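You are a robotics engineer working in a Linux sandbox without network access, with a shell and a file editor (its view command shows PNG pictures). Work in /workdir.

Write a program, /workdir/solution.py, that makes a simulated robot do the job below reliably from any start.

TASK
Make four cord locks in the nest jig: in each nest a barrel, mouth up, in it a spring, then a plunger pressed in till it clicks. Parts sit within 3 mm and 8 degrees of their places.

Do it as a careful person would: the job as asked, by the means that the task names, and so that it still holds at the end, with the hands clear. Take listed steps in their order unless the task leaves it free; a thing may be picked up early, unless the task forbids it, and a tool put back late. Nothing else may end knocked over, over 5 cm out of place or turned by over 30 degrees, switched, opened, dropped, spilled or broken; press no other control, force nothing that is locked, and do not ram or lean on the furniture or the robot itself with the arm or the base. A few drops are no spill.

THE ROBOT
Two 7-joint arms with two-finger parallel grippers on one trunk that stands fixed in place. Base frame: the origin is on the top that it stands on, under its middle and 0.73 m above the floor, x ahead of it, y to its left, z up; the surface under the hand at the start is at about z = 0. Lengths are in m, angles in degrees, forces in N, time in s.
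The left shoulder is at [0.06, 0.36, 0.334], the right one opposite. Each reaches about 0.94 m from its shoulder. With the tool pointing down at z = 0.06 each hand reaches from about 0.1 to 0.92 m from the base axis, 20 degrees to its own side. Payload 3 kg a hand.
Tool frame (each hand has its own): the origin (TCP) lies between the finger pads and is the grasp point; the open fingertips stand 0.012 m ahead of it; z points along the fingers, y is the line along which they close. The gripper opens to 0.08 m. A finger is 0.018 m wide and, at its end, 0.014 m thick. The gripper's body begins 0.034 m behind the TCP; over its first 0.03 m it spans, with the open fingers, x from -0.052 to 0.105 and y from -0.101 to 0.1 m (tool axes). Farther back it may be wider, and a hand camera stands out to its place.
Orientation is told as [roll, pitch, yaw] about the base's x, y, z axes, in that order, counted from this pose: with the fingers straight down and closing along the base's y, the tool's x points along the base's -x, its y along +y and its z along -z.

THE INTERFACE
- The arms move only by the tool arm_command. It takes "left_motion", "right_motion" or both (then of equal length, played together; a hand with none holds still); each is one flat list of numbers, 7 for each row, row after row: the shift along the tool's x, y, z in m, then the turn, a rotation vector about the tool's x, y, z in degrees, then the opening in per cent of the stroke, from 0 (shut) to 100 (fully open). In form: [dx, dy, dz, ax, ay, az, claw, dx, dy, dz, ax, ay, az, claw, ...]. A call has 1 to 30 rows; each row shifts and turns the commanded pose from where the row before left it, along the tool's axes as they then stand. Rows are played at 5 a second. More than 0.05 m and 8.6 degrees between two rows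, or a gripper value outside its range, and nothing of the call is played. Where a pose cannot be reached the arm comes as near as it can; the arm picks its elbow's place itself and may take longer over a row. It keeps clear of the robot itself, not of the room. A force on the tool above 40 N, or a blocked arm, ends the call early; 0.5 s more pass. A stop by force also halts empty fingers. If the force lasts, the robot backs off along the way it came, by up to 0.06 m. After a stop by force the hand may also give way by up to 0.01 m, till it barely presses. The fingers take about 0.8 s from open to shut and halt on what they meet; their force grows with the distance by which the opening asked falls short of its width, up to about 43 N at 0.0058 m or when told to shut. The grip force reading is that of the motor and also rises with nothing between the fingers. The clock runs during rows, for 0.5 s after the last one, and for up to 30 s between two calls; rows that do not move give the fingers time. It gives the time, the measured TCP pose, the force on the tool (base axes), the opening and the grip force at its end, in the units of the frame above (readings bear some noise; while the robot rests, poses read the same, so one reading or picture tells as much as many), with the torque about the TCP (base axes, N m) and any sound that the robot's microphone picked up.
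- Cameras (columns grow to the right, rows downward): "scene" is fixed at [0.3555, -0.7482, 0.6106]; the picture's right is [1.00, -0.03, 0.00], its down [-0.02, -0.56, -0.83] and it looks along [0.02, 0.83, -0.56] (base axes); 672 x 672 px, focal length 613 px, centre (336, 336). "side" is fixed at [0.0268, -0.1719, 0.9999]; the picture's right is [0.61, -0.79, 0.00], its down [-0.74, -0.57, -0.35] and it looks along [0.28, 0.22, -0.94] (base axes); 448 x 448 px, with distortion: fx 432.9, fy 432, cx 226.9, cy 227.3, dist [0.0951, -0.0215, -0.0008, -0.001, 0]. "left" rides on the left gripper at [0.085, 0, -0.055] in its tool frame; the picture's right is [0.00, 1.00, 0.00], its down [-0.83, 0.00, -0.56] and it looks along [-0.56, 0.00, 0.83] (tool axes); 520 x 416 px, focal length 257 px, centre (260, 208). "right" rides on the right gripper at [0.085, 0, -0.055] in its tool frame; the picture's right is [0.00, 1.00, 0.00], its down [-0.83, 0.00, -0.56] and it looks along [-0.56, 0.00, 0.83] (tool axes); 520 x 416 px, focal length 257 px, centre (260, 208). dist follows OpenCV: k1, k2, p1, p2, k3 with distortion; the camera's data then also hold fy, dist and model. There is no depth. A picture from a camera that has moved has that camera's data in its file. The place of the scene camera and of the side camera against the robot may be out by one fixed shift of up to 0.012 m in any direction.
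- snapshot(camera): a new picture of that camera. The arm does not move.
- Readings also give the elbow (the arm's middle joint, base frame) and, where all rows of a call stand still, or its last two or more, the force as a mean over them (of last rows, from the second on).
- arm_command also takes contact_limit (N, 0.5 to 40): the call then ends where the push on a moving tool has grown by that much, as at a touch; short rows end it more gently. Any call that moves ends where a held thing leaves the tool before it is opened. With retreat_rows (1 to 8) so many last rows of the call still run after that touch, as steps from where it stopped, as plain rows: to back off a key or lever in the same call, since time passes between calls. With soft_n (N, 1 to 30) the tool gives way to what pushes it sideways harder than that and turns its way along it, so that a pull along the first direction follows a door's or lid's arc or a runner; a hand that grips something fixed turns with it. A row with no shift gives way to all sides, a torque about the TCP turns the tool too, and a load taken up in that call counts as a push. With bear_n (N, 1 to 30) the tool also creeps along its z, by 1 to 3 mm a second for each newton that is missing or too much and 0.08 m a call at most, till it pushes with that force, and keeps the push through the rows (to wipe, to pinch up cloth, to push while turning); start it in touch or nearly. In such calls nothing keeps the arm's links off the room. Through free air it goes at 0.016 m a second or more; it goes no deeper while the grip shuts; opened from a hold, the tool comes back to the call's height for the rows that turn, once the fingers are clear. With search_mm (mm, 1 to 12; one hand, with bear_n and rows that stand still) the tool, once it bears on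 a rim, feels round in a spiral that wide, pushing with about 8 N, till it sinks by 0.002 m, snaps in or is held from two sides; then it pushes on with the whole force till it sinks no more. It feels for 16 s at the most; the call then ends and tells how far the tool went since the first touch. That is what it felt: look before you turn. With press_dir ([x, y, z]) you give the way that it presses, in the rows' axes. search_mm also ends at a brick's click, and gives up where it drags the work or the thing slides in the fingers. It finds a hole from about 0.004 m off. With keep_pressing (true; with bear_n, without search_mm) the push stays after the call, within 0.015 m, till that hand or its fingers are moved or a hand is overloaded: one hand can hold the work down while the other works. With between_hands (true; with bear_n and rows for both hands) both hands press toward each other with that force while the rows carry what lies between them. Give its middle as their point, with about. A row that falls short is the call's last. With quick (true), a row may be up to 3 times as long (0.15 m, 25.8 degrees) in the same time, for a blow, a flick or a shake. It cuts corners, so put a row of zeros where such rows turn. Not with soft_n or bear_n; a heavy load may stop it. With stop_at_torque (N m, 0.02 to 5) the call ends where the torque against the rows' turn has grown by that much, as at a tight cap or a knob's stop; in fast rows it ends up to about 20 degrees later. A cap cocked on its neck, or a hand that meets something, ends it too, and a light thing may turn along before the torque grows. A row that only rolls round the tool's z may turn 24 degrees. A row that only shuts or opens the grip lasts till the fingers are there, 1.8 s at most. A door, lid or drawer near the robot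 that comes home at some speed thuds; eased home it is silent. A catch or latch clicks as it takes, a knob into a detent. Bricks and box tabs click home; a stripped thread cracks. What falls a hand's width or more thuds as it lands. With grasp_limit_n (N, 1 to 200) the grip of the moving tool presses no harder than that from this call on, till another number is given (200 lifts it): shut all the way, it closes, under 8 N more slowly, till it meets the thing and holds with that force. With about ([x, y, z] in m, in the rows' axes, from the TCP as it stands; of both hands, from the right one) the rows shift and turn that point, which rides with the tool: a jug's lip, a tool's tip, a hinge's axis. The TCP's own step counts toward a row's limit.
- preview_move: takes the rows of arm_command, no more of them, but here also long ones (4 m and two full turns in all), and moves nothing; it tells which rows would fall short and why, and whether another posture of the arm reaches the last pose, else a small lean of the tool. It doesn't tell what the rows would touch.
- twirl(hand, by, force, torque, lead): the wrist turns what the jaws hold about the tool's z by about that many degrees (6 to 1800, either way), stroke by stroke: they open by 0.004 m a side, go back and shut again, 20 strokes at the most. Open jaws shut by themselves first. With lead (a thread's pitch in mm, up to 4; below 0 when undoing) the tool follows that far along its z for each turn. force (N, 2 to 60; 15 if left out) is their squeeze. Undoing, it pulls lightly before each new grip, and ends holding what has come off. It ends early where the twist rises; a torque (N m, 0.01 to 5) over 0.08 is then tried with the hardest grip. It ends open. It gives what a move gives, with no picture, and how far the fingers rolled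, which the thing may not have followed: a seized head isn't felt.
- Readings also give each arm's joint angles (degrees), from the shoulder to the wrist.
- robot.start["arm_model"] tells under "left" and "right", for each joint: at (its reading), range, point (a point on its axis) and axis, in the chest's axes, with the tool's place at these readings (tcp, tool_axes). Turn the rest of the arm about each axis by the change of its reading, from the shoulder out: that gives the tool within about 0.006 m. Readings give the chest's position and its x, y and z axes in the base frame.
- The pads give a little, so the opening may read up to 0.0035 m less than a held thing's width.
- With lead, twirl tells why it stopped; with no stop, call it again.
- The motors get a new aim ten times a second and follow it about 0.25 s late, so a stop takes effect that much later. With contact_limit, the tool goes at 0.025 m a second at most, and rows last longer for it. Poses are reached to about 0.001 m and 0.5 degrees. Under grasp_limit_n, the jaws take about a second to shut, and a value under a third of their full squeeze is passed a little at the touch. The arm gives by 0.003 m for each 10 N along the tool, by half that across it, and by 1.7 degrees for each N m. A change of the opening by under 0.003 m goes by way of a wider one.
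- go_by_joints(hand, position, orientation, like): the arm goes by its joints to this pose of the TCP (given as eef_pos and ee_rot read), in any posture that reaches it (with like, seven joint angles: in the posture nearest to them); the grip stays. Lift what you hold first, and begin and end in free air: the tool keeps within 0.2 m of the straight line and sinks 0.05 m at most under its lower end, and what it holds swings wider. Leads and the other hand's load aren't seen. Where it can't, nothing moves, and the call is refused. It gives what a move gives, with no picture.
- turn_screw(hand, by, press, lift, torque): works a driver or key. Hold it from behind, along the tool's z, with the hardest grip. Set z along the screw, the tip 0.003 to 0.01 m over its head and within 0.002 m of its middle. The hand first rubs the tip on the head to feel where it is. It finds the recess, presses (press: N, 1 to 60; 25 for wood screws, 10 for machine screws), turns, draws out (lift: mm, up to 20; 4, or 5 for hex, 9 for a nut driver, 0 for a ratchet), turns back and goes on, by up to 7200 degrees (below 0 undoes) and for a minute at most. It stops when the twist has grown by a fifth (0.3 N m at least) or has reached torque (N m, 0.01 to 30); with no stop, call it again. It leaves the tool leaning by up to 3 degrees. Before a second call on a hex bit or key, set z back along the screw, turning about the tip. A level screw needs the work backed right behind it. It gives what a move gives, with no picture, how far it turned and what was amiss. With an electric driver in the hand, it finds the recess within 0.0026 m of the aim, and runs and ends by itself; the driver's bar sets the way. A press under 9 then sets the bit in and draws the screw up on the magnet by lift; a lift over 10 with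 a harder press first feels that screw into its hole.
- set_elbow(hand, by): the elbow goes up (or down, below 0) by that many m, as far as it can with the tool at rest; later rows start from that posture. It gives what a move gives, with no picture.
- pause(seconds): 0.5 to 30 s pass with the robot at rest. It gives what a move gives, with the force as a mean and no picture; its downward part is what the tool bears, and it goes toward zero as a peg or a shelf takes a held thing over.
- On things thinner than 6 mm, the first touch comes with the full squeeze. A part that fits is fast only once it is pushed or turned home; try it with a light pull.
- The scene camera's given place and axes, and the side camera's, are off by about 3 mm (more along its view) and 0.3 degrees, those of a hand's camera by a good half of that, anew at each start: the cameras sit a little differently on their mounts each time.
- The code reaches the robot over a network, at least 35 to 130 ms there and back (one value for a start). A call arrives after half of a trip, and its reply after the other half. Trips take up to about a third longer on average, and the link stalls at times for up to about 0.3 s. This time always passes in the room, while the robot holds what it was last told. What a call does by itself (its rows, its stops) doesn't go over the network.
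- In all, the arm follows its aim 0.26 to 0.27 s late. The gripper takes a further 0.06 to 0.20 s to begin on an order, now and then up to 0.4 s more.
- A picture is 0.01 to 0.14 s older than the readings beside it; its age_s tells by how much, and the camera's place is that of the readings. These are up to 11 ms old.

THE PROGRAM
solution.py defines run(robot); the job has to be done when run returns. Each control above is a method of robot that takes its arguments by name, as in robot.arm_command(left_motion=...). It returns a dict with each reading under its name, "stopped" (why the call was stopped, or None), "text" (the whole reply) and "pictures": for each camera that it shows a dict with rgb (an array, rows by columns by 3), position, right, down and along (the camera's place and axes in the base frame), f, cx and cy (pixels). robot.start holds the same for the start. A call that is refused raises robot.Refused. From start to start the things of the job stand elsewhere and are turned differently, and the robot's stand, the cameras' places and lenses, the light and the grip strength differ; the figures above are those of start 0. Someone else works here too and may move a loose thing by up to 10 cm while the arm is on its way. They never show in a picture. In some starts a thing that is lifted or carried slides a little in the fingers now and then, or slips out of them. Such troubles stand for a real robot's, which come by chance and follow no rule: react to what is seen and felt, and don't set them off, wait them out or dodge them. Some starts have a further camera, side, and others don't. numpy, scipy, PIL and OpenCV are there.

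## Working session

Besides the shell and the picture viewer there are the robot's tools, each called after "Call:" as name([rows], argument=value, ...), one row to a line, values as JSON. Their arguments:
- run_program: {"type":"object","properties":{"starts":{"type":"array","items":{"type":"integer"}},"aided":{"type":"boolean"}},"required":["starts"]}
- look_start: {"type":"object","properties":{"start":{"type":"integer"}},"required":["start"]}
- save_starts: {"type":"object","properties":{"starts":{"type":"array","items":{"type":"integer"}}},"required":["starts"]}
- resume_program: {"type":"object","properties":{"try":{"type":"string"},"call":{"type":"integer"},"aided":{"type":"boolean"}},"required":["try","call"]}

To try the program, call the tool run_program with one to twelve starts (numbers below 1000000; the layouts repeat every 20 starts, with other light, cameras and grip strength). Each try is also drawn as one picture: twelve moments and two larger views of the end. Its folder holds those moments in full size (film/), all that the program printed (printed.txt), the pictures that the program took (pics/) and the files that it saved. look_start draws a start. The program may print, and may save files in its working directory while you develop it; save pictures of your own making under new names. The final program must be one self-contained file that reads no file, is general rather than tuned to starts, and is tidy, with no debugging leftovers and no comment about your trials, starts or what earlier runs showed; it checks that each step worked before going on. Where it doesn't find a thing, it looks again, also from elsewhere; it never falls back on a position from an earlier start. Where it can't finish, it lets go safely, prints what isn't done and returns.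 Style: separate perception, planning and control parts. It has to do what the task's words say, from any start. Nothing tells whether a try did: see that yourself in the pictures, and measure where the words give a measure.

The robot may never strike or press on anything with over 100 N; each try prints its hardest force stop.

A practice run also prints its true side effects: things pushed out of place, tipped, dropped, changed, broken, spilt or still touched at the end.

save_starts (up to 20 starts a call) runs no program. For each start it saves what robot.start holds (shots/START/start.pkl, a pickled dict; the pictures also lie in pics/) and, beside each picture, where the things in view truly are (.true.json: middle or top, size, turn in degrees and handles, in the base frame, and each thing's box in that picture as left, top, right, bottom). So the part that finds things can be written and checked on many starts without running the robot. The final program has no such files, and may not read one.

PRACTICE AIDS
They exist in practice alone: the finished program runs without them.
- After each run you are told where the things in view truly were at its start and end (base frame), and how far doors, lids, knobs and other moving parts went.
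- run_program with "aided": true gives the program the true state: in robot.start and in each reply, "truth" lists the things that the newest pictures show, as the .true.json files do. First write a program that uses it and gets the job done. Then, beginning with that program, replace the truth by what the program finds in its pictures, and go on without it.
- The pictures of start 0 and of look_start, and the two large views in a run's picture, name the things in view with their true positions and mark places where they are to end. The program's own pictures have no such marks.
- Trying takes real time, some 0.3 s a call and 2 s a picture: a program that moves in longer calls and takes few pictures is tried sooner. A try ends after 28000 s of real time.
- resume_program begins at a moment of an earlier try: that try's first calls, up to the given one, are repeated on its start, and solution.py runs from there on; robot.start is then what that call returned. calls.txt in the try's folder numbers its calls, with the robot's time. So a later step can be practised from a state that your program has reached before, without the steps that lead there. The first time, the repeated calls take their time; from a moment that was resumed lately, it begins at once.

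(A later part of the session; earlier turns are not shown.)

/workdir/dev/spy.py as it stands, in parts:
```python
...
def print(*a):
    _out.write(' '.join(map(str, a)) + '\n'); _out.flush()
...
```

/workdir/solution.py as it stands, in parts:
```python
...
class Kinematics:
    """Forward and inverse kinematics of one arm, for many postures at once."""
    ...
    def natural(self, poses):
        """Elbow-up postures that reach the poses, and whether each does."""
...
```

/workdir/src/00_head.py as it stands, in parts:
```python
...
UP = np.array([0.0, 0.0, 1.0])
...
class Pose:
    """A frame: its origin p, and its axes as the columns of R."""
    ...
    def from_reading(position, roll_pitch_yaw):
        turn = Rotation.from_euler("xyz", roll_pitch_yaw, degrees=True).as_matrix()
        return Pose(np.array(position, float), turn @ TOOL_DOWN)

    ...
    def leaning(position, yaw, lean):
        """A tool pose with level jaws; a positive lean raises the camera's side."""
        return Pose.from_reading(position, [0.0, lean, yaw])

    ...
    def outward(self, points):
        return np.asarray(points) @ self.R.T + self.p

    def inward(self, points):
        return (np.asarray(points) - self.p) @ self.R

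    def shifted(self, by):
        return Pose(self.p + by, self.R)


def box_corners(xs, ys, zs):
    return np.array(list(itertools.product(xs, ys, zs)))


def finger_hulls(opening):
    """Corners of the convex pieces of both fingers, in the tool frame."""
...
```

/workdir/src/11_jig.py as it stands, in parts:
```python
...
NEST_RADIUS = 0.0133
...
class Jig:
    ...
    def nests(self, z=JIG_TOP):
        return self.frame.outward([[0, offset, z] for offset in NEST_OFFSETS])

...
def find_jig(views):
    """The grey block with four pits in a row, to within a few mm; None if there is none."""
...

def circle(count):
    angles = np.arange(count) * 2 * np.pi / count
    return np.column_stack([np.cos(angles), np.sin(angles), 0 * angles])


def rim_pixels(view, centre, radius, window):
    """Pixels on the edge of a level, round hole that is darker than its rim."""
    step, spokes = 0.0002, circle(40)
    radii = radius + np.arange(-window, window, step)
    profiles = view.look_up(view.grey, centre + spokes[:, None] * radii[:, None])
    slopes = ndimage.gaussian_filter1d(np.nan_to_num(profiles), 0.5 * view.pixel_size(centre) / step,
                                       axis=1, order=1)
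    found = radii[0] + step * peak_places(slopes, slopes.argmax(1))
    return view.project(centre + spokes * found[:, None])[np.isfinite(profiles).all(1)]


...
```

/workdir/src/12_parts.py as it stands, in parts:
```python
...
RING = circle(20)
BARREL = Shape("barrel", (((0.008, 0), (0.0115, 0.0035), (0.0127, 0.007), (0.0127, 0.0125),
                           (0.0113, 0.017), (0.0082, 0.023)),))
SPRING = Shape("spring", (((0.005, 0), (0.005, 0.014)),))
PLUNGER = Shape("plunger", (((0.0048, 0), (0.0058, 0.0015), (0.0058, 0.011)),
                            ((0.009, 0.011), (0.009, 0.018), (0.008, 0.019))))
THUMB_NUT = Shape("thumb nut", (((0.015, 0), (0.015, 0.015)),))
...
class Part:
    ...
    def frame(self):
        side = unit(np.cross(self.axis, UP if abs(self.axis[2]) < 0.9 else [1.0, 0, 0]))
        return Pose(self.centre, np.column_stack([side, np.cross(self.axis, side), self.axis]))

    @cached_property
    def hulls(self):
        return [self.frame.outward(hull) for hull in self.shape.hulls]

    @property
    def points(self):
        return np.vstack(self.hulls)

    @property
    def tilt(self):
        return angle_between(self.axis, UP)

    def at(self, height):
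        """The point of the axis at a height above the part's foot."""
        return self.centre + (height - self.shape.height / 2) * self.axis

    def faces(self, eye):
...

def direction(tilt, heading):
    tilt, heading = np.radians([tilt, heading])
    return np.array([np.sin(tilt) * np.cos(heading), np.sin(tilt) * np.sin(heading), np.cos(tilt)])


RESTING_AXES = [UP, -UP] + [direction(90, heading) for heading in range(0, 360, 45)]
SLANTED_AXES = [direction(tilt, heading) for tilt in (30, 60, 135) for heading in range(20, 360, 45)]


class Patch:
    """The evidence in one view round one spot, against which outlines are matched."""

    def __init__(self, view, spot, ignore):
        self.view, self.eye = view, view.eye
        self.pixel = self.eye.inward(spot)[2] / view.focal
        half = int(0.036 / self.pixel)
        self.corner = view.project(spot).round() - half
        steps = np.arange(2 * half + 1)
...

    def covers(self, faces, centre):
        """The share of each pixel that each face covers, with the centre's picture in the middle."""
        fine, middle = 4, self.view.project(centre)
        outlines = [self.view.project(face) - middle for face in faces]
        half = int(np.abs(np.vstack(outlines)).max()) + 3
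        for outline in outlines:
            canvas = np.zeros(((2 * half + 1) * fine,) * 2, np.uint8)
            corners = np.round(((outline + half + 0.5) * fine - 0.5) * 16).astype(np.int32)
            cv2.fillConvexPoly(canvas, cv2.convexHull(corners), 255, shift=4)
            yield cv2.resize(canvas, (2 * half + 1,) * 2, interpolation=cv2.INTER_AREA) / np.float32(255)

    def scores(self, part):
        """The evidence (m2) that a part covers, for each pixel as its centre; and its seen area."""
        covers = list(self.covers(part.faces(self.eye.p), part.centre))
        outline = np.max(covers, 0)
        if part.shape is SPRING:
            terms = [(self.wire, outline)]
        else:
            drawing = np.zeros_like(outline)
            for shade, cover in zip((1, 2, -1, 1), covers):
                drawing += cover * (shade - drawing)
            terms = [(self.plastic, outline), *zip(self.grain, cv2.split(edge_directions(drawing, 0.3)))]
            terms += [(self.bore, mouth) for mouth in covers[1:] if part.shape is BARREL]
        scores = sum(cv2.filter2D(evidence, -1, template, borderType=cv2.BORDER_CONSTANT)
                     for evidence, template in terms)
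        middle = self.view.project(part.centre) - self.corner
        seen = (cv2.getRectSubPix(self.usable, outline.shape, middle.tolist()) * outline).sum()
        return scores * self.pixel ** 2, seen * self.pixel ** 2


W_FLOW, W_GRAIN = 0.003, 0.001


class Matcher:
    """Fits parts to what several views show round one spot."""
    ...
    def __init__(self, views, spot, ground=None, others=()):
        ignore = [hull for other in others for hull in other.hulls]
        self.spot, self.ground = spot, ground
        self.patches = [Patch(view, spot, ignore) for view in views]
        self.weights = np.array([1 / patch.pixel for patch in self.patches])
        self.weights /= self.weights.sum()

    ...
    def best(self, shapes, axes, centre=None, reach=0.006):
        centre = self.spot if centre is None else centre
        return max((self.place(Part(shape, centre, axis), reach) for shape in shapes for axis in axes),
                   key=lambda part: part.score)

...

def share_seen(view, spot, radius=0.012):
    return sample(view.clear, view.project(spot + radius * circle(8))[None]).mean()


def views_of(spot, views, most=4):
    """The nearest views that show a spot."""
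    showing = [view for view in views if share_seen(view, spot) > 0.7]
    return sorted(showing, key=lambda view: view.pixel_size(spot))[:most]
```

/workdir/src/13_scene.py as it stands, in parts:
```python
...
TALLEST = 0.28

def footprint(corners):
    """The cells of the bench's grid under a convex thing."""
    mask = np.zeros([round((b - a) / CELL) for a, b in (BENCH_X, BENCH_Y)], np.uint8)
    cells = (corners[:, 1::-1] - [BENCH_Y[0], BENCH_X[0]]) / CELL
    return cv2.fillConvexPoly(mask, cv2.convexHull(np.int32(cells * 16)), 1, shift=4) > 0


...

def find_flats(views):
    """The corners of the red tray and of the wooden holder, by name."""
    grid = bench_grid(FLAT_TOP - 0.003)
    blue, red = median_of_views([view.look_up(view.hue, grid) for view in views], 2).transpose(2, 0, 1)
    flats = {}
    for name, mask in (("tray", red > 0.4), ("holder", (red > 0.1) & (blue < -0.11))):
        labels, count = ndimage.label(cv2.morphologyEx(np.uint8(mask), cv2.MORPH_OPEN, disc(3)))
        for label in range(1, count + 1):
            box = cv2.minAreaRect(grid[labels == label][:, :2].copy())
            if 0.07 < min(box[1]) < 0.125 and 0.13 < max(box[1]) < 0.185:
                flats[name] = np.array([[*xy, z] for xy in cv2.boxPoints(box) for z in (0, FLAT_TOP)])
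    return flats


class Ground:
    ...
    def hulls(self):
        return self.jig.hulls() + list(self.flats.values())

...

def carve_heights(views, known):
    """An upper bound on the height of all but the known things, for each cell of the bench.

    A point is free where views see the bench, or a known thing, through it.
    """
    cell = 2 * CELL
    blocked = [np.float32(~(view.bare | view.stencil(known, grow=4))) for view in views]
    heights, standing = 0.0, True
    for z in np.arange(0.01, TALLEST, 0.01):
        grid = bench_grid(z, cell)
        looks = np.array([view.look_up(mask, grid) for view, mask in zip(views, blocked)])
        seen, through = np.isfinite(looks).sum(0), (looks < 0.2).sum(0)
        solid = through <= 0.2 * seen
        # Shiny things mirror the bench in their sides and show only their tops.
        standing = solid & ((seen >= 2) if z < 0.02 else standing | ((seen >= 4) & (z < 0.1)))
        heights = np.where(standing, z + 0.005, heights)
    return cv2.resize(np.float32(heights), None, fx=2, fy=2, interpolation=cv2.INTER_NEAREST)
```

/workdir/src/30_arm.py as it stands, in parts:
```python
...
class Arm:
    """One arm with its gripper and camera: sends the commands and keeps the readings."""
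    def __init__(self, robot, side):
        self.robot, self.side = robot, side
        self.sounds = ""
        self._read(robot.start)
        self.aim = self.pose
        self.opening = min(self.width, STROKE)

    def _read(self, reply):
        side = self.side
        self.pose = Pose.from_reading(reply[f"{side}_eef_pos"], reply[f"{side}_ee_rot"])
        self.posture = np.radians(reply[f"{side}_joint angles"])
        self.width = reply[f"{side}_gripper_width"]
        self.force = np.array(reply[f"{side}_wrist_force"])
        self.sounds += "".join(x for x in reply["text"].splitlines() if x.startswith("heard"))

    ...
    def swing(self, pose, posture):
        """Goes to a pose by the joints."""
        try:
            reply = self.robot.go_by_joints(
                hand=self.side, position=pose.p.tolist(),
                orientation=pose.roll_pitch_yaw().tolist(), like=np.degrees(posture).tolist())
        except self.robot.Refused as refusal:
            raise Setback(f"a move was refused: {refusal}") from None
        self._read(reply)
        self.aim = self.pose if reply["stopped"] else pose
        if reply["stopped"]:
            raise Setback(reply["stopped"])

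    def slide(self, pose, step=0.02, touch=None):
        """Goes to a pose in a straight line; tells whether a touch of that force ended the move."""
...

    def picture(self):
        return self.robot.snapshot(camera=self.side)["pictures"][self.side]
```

View /workdir/v/a.png

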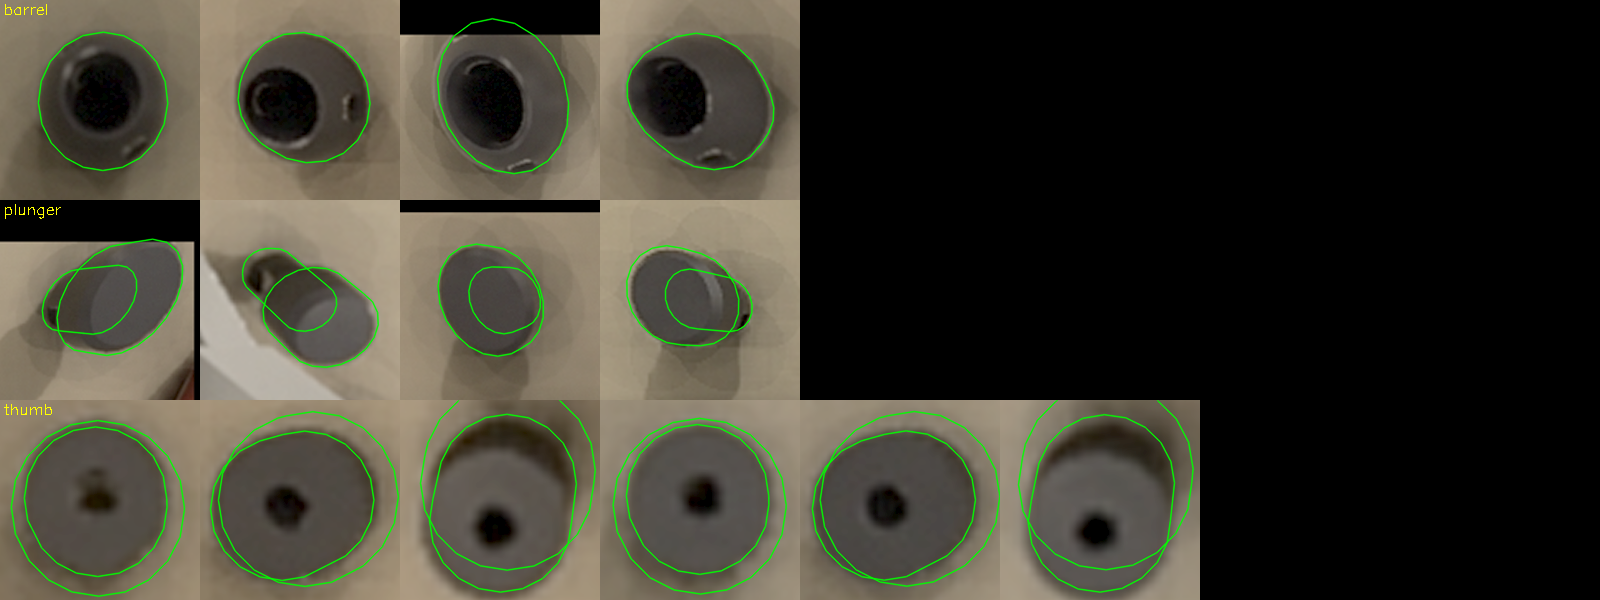

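```bash
cd /workdir && cat > src/10_view.py <<'EOF'


# ======================================================================================
# Perception
# ======================================================================================

BENCH_X, BENCH_Y = (-0.05, 0.75), (-0.62, 0.58)
CELL = 0.002
GRID_SHAPE = tuple(round((b - a) / CELL) for a, b in (BENCH_X, BENCH_Y))


def bench_grid(z, cell=CELL):
    """Points of a level grid over the bench: rows run along x, columns along y."""
    xs, ys = (np.arange(round((b - a) / cell)) * cell + a for a, b in (BENCH_X, BENCH_Y))
    return np.stack(np.broadcast_arrays(xs[:, None], ys, z), -1).astype(np.float32)


def cells_of(points):
    """The points' indices in an array over the bench's grid."""
    cells = np.round((np.asarray(points)[..., :2] - [BENCH_X[0], BENCH_Y[0]]) / CELL).astype(int)
    return tuple(np.clip(cells[..., k], 0, GRID_SHAPE[k] - 1) for k in (0, 1))


def footprint(corners):
    """The cells of the bench's grid under a convex thing."""
    cells = (corners[:, 1::-1] - [BENCH_Y[0], BENCH_X[0]]) / CELL
    outline = cv2.convexHull(np.int32(cells * 16))
    return cv2.fillConvexPoly(np.zeros(GRID_SHAPE, np.uint8), outline, 1, shift=4) > 0


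def disc(radius):
    size = 2 * int(round(radius)) + 1
    return cv2.getStructuringElement(cv2.MORPH_ELLIPSE, (size, size))


def blur(image, sigma):
    return cv2.GaussianBlur(image.astype(np.float32), (0, 0), sigma)


def distance_to(mask):
    return cv2.distanceTransform(np.uint8(~mask), cv2.DIST_L2, 5).clip(0, 1e4)


def wide_regions(mask, width):
    """The parts of a mask that a disc of that width, in pixels, can sweep."""
    return distance_to(distance_to(~mask) > width / 2) <= width / 2 + 1


def sample(image, pixels):
    """Values of an image at a two-dimensional array of (column, row) pairs; 0 outside it."""
    return cv2.remap(np.ascontiguousarray(image, np.float32), np.float32(pixels), None,
                     cv2.INTER_LINEAR)


@dataclass
class Camera:
    """What is learnt about a hand's camera.

    The rows of error are the offset of the arm's readings (base axes), and the shift and the
    turn of the camera on its mount (camera axes).
    """
    error: np.ndarray = field(default_factory=lambda: np.zeros((3, 3)))
    bench_hue: np.ndarray = field(default_factory=lambda: np.zeros(2))


@dataclass(frozen=True, eq=False)
class View:
    """A picture of a hand's camera, with the tool's state and the low things known to be there."""
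    picture: dict
    camera: Camera
    tool: Pose
    opening: float
    low_things: tuple = ()

    @cached_property
    def stated(self):
        axes = np.column_stack([self.picture[name] for name in ("right", "down", "along")])
        return Pose(np.array(self.picture["position"]), axes)

    @property
    def eye(self):
        offset, shift, turn = self.camera.error
        return Pose(self.stated.outward(shift) + offset, self.stated.R @ cv2.Rodrigues(turn)[0])

    @property
    def focal(self):
        return self.picture["f"]

    @cached_property
    def middle(self):
        return np.array([self.picture["cx"], self.picture["cy"]]) - 0.5

    def project(self, points):
        local = self.eye.inward(points)
        pixels = local[..., :2] * (self.focal / np.maximum(local[..., 2:], 1e-3)) + self.middle
        return np.clip(pixels, -5000, 5000)

    def on_level(self, pixels, z):
        """The points at height z that show at these pixels."""
        eye, flat = self.eye, (pixels - self.middle) / self.focal
        rays = np.column_stack([flat, np.ones(len(flat))]) @ eye.R.T
        return eye.p + rays * (z - eye.p[2]) / np.minimum(rays[:, 2:], -1e-3)

    def pixel_size(self, point):
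        return np.linalg.norm(point - self.stated.p) / self.focal

    def span(self, width):
        """About how many pixels a width on the bench spans; always an odd number."""
        return int(width * self.focal / (self.stated.p[2] - 0.015)) | 1

    def stencil(self, hulls, grow=0):
        """The pixels covered by convex things, each given by its corners."""
        mask = np.zeros(self.picture["rgb"].shape[:2], np.uint8)
        for corners in hulls:
            if self.eye.inward(corners)[:, 2].max() > 0.02:
                outline = cv2.convexHull(self.project(corners).round().astype(np.int32))
                cv2.fillConvexPoly(mask, outline, 1)
        return cv2.dilate(mask, disc(grow)) > 0

    def look_up(self, image, points, mask=None):
        """Values of an image at a two-dimensional array of points; NaN where they are not seen."""
        pixels = self.project(points)
        values = sample(image, pixels)
        values[sample(self.clear if mask is None else mask, pixels) < 0.99] = np.nan
        return values

    @cached_property
    def clear(self):
        """Where the own fingers do not block the picture."""
        fingers = [self.tool.outward(hull) for hull in finger_hulls(self.opening)]
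        return ~self.stencil(fingers, grow=3 if self.camera.error.any() else 9)

    @cached_property
    def bare(self):
        """Where the bench's own colour shows, lit or in shade."""
        coldness, level = blur(self.coldness, 0.8), 0.0
        plain = (coldness > -0.17) & (self.hue[..., 1] < 0.15)
        for _ in range(4):
            bare = plain & (coldness < level + 0.05)
            share, total = (cv2.blur(np.float32(x), (71, 71)) for x in (bare, bare * coldness))
            level = np.maximum(total, 0) / (share + 0.1)
        return cv2.morphologyEx(np.uint8(bare), cv2.MORPH_OPEN, disc(2)) > 0

    @cached_property
    def unobstructed(self):
        """Where neither the fingers nor any large thing hide the bench."""
        raised = ~(self.bare | self.stencil(self.low_things))
        return self.clear & ~wide_regions(raised, self.span(0.06))

    @property
    def grey(self):
        return blur(self.picture["rgb"], 0.5).mean(2)

    @cached_property
    def raw_hue(self):
        """Log ratios of blue to green and of red to green, which shade hardly changes."""
        red, green, blue = cv2.split(np.log(blur(self.picture["rgb"], 0.8) + 4))
        return cv2.merge([blue - green, red - green])

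    @property
    def hue(self):
        return self.raw_hue - np.float32(self.camera.bench_hue)

    @property
    def coldness(self):
        """How much nearer to grey than the bench each pixel is; wood and the tray lie below 0."""
        return self.hue @ np.float32([1, -0.5])

    @property
    def tone(self):
        """Log brightness, lowered where the colour is neutral: black plastic has a sheen."""
        red = blur(self.picture["rgb"][..., 0], 0.6)
        return np.log(red + 4) - 2 * np.clip(self.hue[..., 0], 0, 0.2)

    def hollows(self, image, width):
        """How far an image lies below its surroundings, in spots narrower than width."""
        window = np.ones((self.span(width),) * 2)
        return cv2.morphologyEx(cv2.medianBlur(image, 5), cv2.MORPH_CLOSE, window) - image

    @cached_property
    def darkness(self):
        return self.hollows(self.tone, 0.046)

    @property
    def plastic(self):
        """Evidence of black plastic, from -1 to 1."""
        return np.clip((self.darkness - 0.8) / 0.35, -1, 1)

    @property
    def bore(self):
        """Evidence of a barrel's bore, from -1 to 1."""
        return np.clip((self.darkness - 1.9) / 0.5, -1, 1)

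    @cached_property
    def wire(self):
        """Evidence of bright steel wire, from -1 to 1."""
        cold = self.hollows(-self.coldness, 0.02)
        dim = self.hollows(np.log(blur(self.picture["rgb"][..., 2], 1.0) + 4), 0.03)
        return np.clip(np.minimum((cold - 0.085) / 0.06, (0.5 - dim) / 0.15), -1, 1)


def median_of_views(layers, least=1):
    """The median over views, leaving out NaN; 0 where fewer than least views see a point."""
    layers = np.stack(layers, -1)
    layers.sort(-1)
    count = np.isfinite(layers).sum(-1)
    lower, upper = (np.take_along_axis(layers, index[..., None], -1)[..., 0]
                    for index in (np.maximum(count - 1, 0) // 2, count // 2))
    return np.where(count >= least, (lower + upper) / 2, np.float32(0))


def learn_bench_hue(camera, views):
    """Takes the prevailing hue of the ground in front of the robot for the bench's."""
    ground = bench_grid(0.0, 0.01)
    ground = ground[None, (np.abs(ground[..., 0] - 0.24) < 0.16) & (np.abs(ground[..., 1]) < 0.3)]
    hues = [view.look_up(view.raw_hue, ground)[0] for view in views if view.camera is camera]
    camera.bench_hue = np.nanmedian(np.vstack(hues), 0)


def views_of(spot, views, most=5):
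    """The nearest views that show a spot."""
    around = spot + 0.012 * circle(8)[None]
    showing = [view for view in views if sample(view.unobstructed, view.project(around)).mean() > 0.7]
    return sorted(showing, key=lambda view: view.pixel_size(spot))[:most]
EOF
python3 - <<'EOF'
p='/workdir/src/00_head.py'; s=open(p).read()
s=s.replace('''def box_corners(xs, ys, zs):''','''def circle(count):
    angles = np.arange(count) * 2 * np.pi / count
    return np.column_stack([np.cos(angles), np.sin(angles), 0 * angles])


def direction(tilt, heading):
    tilt, heading = np.radians([tilt, heading])
    return np.array([np.sin(tilt) * np.cos(heading), np.sin(tilt) * np.sin(heading), np.cos(tilt)])


def box_corners(xs, ys, zs):''')
open(p,'w').write(s)
p='/workdir/src/11_jig.py'; s=open(p).read()
i=s.index('def circle'); j=s.index('def rim_pixels')
s=s[:i]+'''def peak_places(profiles):
    """The place of each profile's maximum, to a fraction of a sample."""
    picks = np.clip(profiles.argmax(1), 1, profiles.shape[1] - 2)
    before, at, after = (profiles[np.arange(len(picks)), picks + d] for d in (-1, 0, 1))
    bend = np.minimum(before - 2 * at + after, -1e-9)
    return picks + np.clip(0.5 * (before - after) / bend, -1, 1)


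'''+s[j:]
s=s.replace("peak_places(slopes, slopes.argmax(1))","peak_places(slopes)")
open(p,'w').write(s)
p='/workdir/src/12_parts.py'; s=open(p).read()
i=s.index('def direction'); j=s.index('RESTING_AXES =')
s=s[:i]+s[j:]
s=s[:s.index('\n\ndef share_seen')]
s=s.replace('''(((0.008, 0), (0.0115, 0.0035), (0.0127, 0.007), (0.0127, 0.0125),
                           (0.0113, 0.017), (0.0082, 0.023)),))''','''(((0.0083, 0), (0.011, 0.0035), (0.0127, 0.009), (0.0127, 0.0125),
                           (0.0103, 0.019), (0.008, 0.023)),))''')
s=s.replace('''(((0.0048, 0), (0.0058, 0.0015), (0.0058, 0.011)),
                            ((0.009, 0.011), (0.009, 0.018), (0.008, 0.019))))''','''(((0.0047, 0), (0.0057, 0.0015), (0.0057, 0.012)),
                            ((0.0088, 0.012), (0.0088, 0.018), (0.008, 0.019))))''')
i=s.index('class Patch'); j=s.index('    def covers')
s=s[:i]+'''def edge_directions(image, faint):
    """Vectors at twice each edge's angle, about 1 long where its slope is well above faint."""
    down, right = np.gradient(image)
    energy = right ** 2 + down ** 2
    scale = (energy + blur(energy, 2.0)) / 2 + faint ** 2
    return (right ** 2 - down ** 2) / scale, 2 * right * down / scale


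class Patch:
    """The evidence in one view round one spot, against which outlines are matched."""

    def __init__(self, view, spot, usable, nests=()):
        self.view, self.eye = view, view.eye
        self.pixel = float(self.eye.inward(spot)[2] / view.focal)
        half = int(0.036 / self.pixel)
        self.corner = view.project(spot).round() - half
        steps = np.arange(2 * half + 1)
        self.pixels = np.dstack(np.meshgrid(steps, steps)) + self.corner
        self.usable = sample(usable, self.pixels)
        self.in_nest = sample(view.stencil([nest + NEST_RADIUS * RING for nest in nests]), self.pixels)

    def cut(self, image):
        return sample(image, self.pixels) * self.usable

    @cached_property
    def plastic(self):
        """A nest is dark by itself, so darkness tells little there."""
        return np.minimum(self.cut(self.view.plastic), 1 - 0.8 * self.in_nest)

    @cached_property
    def edges(self):
        off_rims = 1 - cv2.morphologyEx(self.in_nest, cv2.MORPH_GRADIENT, disc(2))
        light = blur(np.log(sample(self.view.grey, self.pixels) + 10), 0.7)
        weight = cv2.erode(self.usable, disc(1)) * off_rims * (EDGE_WORTH / self.pixel)
        return [layer * weight for layer in edge_directions(light, 0.025)]

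    @cached_property
    def bore(self):
        return self.cut(self.view.bore)

    @cached_property
    def wire(self):
        return self.cut(self.view.wire)

'''+s[j:]
s=s.replace("*zip(self.grain, cv2.split(edge_directions(drawing, 0.3)))]","*zip(self.edges, edge_directions(drawing, 0.3))]")
s=s.replace("W_FLOW, W_GRAIN = 0.003, 0.001\n\n\n","")
s=s.replace("SLANTED_AXES =","EDGE_WORTH = 0.002\nSLANTED_AXES =")
s=s.replace('''        self.patches = [Patch(view, spot, ignore) for view in views]
''','''        nests = ground.jig.nests() if ground else ()
        self.patches = [Patch(view, spot, view.unobstructed & ~view.stencil(ignore, grow=2), nests)
                        for view in views]
''')
open(p,'w').write(s)

p='/workdir/src/13_scene.py'; s=open(p).read()
i=s.index('def footprint'); j=s.index('def find_flats')
s=s[:i]+s[j:]
s=s[:s.index('def carve_heights')]+'''def likely_spots(views, images, levels, size, least):
    """Spots of about that size where most views agree on the evidence, the likeliest first."""
    grids = np.array([bench_grid(z, size / 2) for z in levels])
    votes = np.array([blur(median_of_views([view.look_up(image, grid, view.unobstructed)
                                            for view, image in zip(views, images)], 2), 1.3)
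                      for grid in grids])
    top = votes.max(0)
    peaks = (votes == cv2.dilate(top, disc(4))) & (votes > least)
    return grids[peaks][np.argsort(-votes[peaks])][:30].astype(float)


def find_parts(views, ground, placed):
    """The loose parts, and the thumb nuts that look like them."""
    found = []

    def consider(spot, shapes, axes):
        others, showing = placed + found, views_of(spot, views)
        if len(showing) < 2 or any(np.linalg.norm(spot - p.centre) < p.shape.radius for p in others):
            return
        matcher = Matcher(showing, spot, ground, others)
        part = max((matcher.best([shape], [UP] if shape is THUMB_NUT else axes) for shape in shapes),
                   key=lambda p: p.score)
        if part.convincing:
            found.append(part)

    def without(view, image, hulls):
        return np.where(view.stencil(hulls, grow=2), np.float32(-0.2), image)

    hulls = [hull for part in placed for hull in part.hulls]
    images = [without(view, view.plastic, hulls) for view in views]
    for spot in likely_spots(views, images, (0.011, 0.02, 0.03, 0.04), 0.006, 0.1):
        consider(spot, (BARREL, PLUNGER, THUMB_NUT), RESTING_AXES)
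    hulls += [hull for part in found for hull in part.hulls]
    images = [without(view, view.wire, hulls) for view in views]
    for spot in likely_spots(views, images, (0.007, 0.014, 0.021), 0.004, 0.1):
        consider(spot, (SPRING,), SPRING_AXES)
    return found


def carve_heights(views, parts):
    """An upper bound on the height of the clutter, for each cell of the bench's grid.

    A point is free where views see the bench, or a known low thing, through it.
    """
    hulls = [hull for part in parts for hull in part.hulls]
    masks = []
    for view in views:
        unknown = ~(view.bare | view.stencil([*view.low_things, *hulls], grow=3))
        masks.append(np.dstack([view.bare, unknown, unknown & view.unobstructed]))
    heights, standing = 0.0, True
    for z in np.arange(0.01, TALLEST, 0.01):
        grid = bench_grid(z, 2 * CELL) + np.float32([CELL / 2, CELL / 2, 0])
        looks = np.array([view.look_up(mask, grid) for view, mask in zip(views, masks)])
        seen = np.isfinite(looks[..., 0]).sum(0)
        bare, unknown, narrow = (looks > [0.8, 0.2, 0.2]).sum(0).transpose(2, 0, 1)
        standing &= unknown >= 0.8 * seen
        if z < 0.12:
            # Shiny things mirror the bench in their sides and show only their tops.
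            standing |= (narrow >= 3) & (bare <= 0.2 * unknown) & (unknown >= 0.5 * seen)
        heights = np.where(standing, z + 0.005, heights)
    return cv2.resize(np.float32(heights), None, fx=2, fy=2, interpolation=cv2.INTER_NEAREST)
'''
s=s.replace("return self.jig.hulls() + list(self.flats.values())","return (*self.jig.hulls(), *self.flats.values())")
open(p,'w').write(s)
p='/workdir/src/12_parts.py'; s=open(p).read()
s=s.replace("EDGE_WORTH = 0.002\n","SPRING_AXES = [UP] + RESTING_AXES[2:6]\nEDGE_WORTH = 0.002\n")
s=s.replace('''    def at(self, height):''','''    @property
    def convincing(self):
        return self.quality > (0.2 if self.shape is SPRING else 0.5)

    def at(self, height):''')
open(p,'w').write(s)

p='/workdir/src/30_arm.py'; s=open(p).read()
s=s.replace('''        self.robot, self.side = robot, side
        self.sounds = ""
''','''        self.robot, self.side = robot, side
        self.outward = 1 if side == "left" else -1
        chest = Pose(np.array(robot.start["chest position"]), np.array(robot.start["chest axes"]).T)
        self.kinematics = Kinematics(robot.start["arm_model"][side], chest)
        self.camera = Camera()
        self.sounds = ""
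''')
s=s.replace('''        self.pose = Pose.from_reading(reply[f"{side}_eef_pos"], reply[f"{side}_ee_rot"])
''','''        reading = Pose.from_reading(reply[f"{side}_eef_pos"], reply[f"{side}_ee_rot"])
        self.pose = reading.shifted(self.camera.error[0])
''')
s=s.replace("position=pose.p.tolist(),","position=(pose.p - self.camera.error[0]).tolist(),")
s=s.replace('''    def picture(self):
        return self.robot.snapshot(camera=self.side)["pictures"][self.side]''','''    def look(self, low_things=()):
        picture = self.robot.snapshot(camera=self.side)["pictures"][self.side]
        return View(picture, self.camera, self.pose, self.width, low_things)''')
open(p,'w').write(s)
EOF
cat > dev/exp.py <<'EOF'

def run(robot):
    A={h:Arm(robot,h) for h in ('left','right')}
    def to(h,p,y,l,pic=True):
        P=Pose.leaning(p,y,l); q,ok=A[h].kinematics.natural([P])
        A[h].swing(P,q[0])
        if pic: return A[h].look()
    for h,s in (('left',1),('right',-1)):
        A[h].slide(A[h].aim.shifted([0,0,max(0,.33-A[h].aim.p[2])]))
        A[h].slide(Pose.leaning([.42,s*.52,.36],0,0),step=.045)
    V=[]
    for h,s in (('right',-1),('left',1)):
        for x,y,z,yaw,l in ((.54,.44,.34,180,10),(.54,.26,.34,180,10),(.54,.08,.34,180,10),(.46,.08,.32,0,20),(.28,.02,.23,0,30),(.26,.17,.23,0,30),(.46,.26,.32,0,20),(.34,.36,.30,0,25),(.46,.44,.32,0,20)):
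            V.append(to(h,[x,s*y,z],yaw,l))
        to(h,[.42,s*.52,.36],0,0,False)
        learn_bench_hue(A[h].camera,V)
    jig=find_jig(V); J=jig.frame.p
    print('J',J)
    for h,s in (('right',-1),('left',1)):
        for dx,dy,z,yaw,l in ((0,0,.2,0,20),(0.01,0,.08,0,20),(0,0,.085,-50,20),(0,0,.085,60,20),(0,0,.085,-s*120,10)):
            to(h,J+[dx,dy,z],yaw if abs(yaw)>100 else -s*yaw,l,z<.15)
        A[h].slide(A[h].aim.shifted([0,0,.2]),step=.045)
        to(h,[.42,s*.52,.36],0,0,False)
EOF
cat src/*.py dev/exp.py dev/spy.py > solution.py; python3 -c "import solution"; rm -f out.txt; df -h /workdir | tail -1; du -sh runs
```

```text
/dev/vda        252G  1.7G   80G   3% /
240M	runs
```

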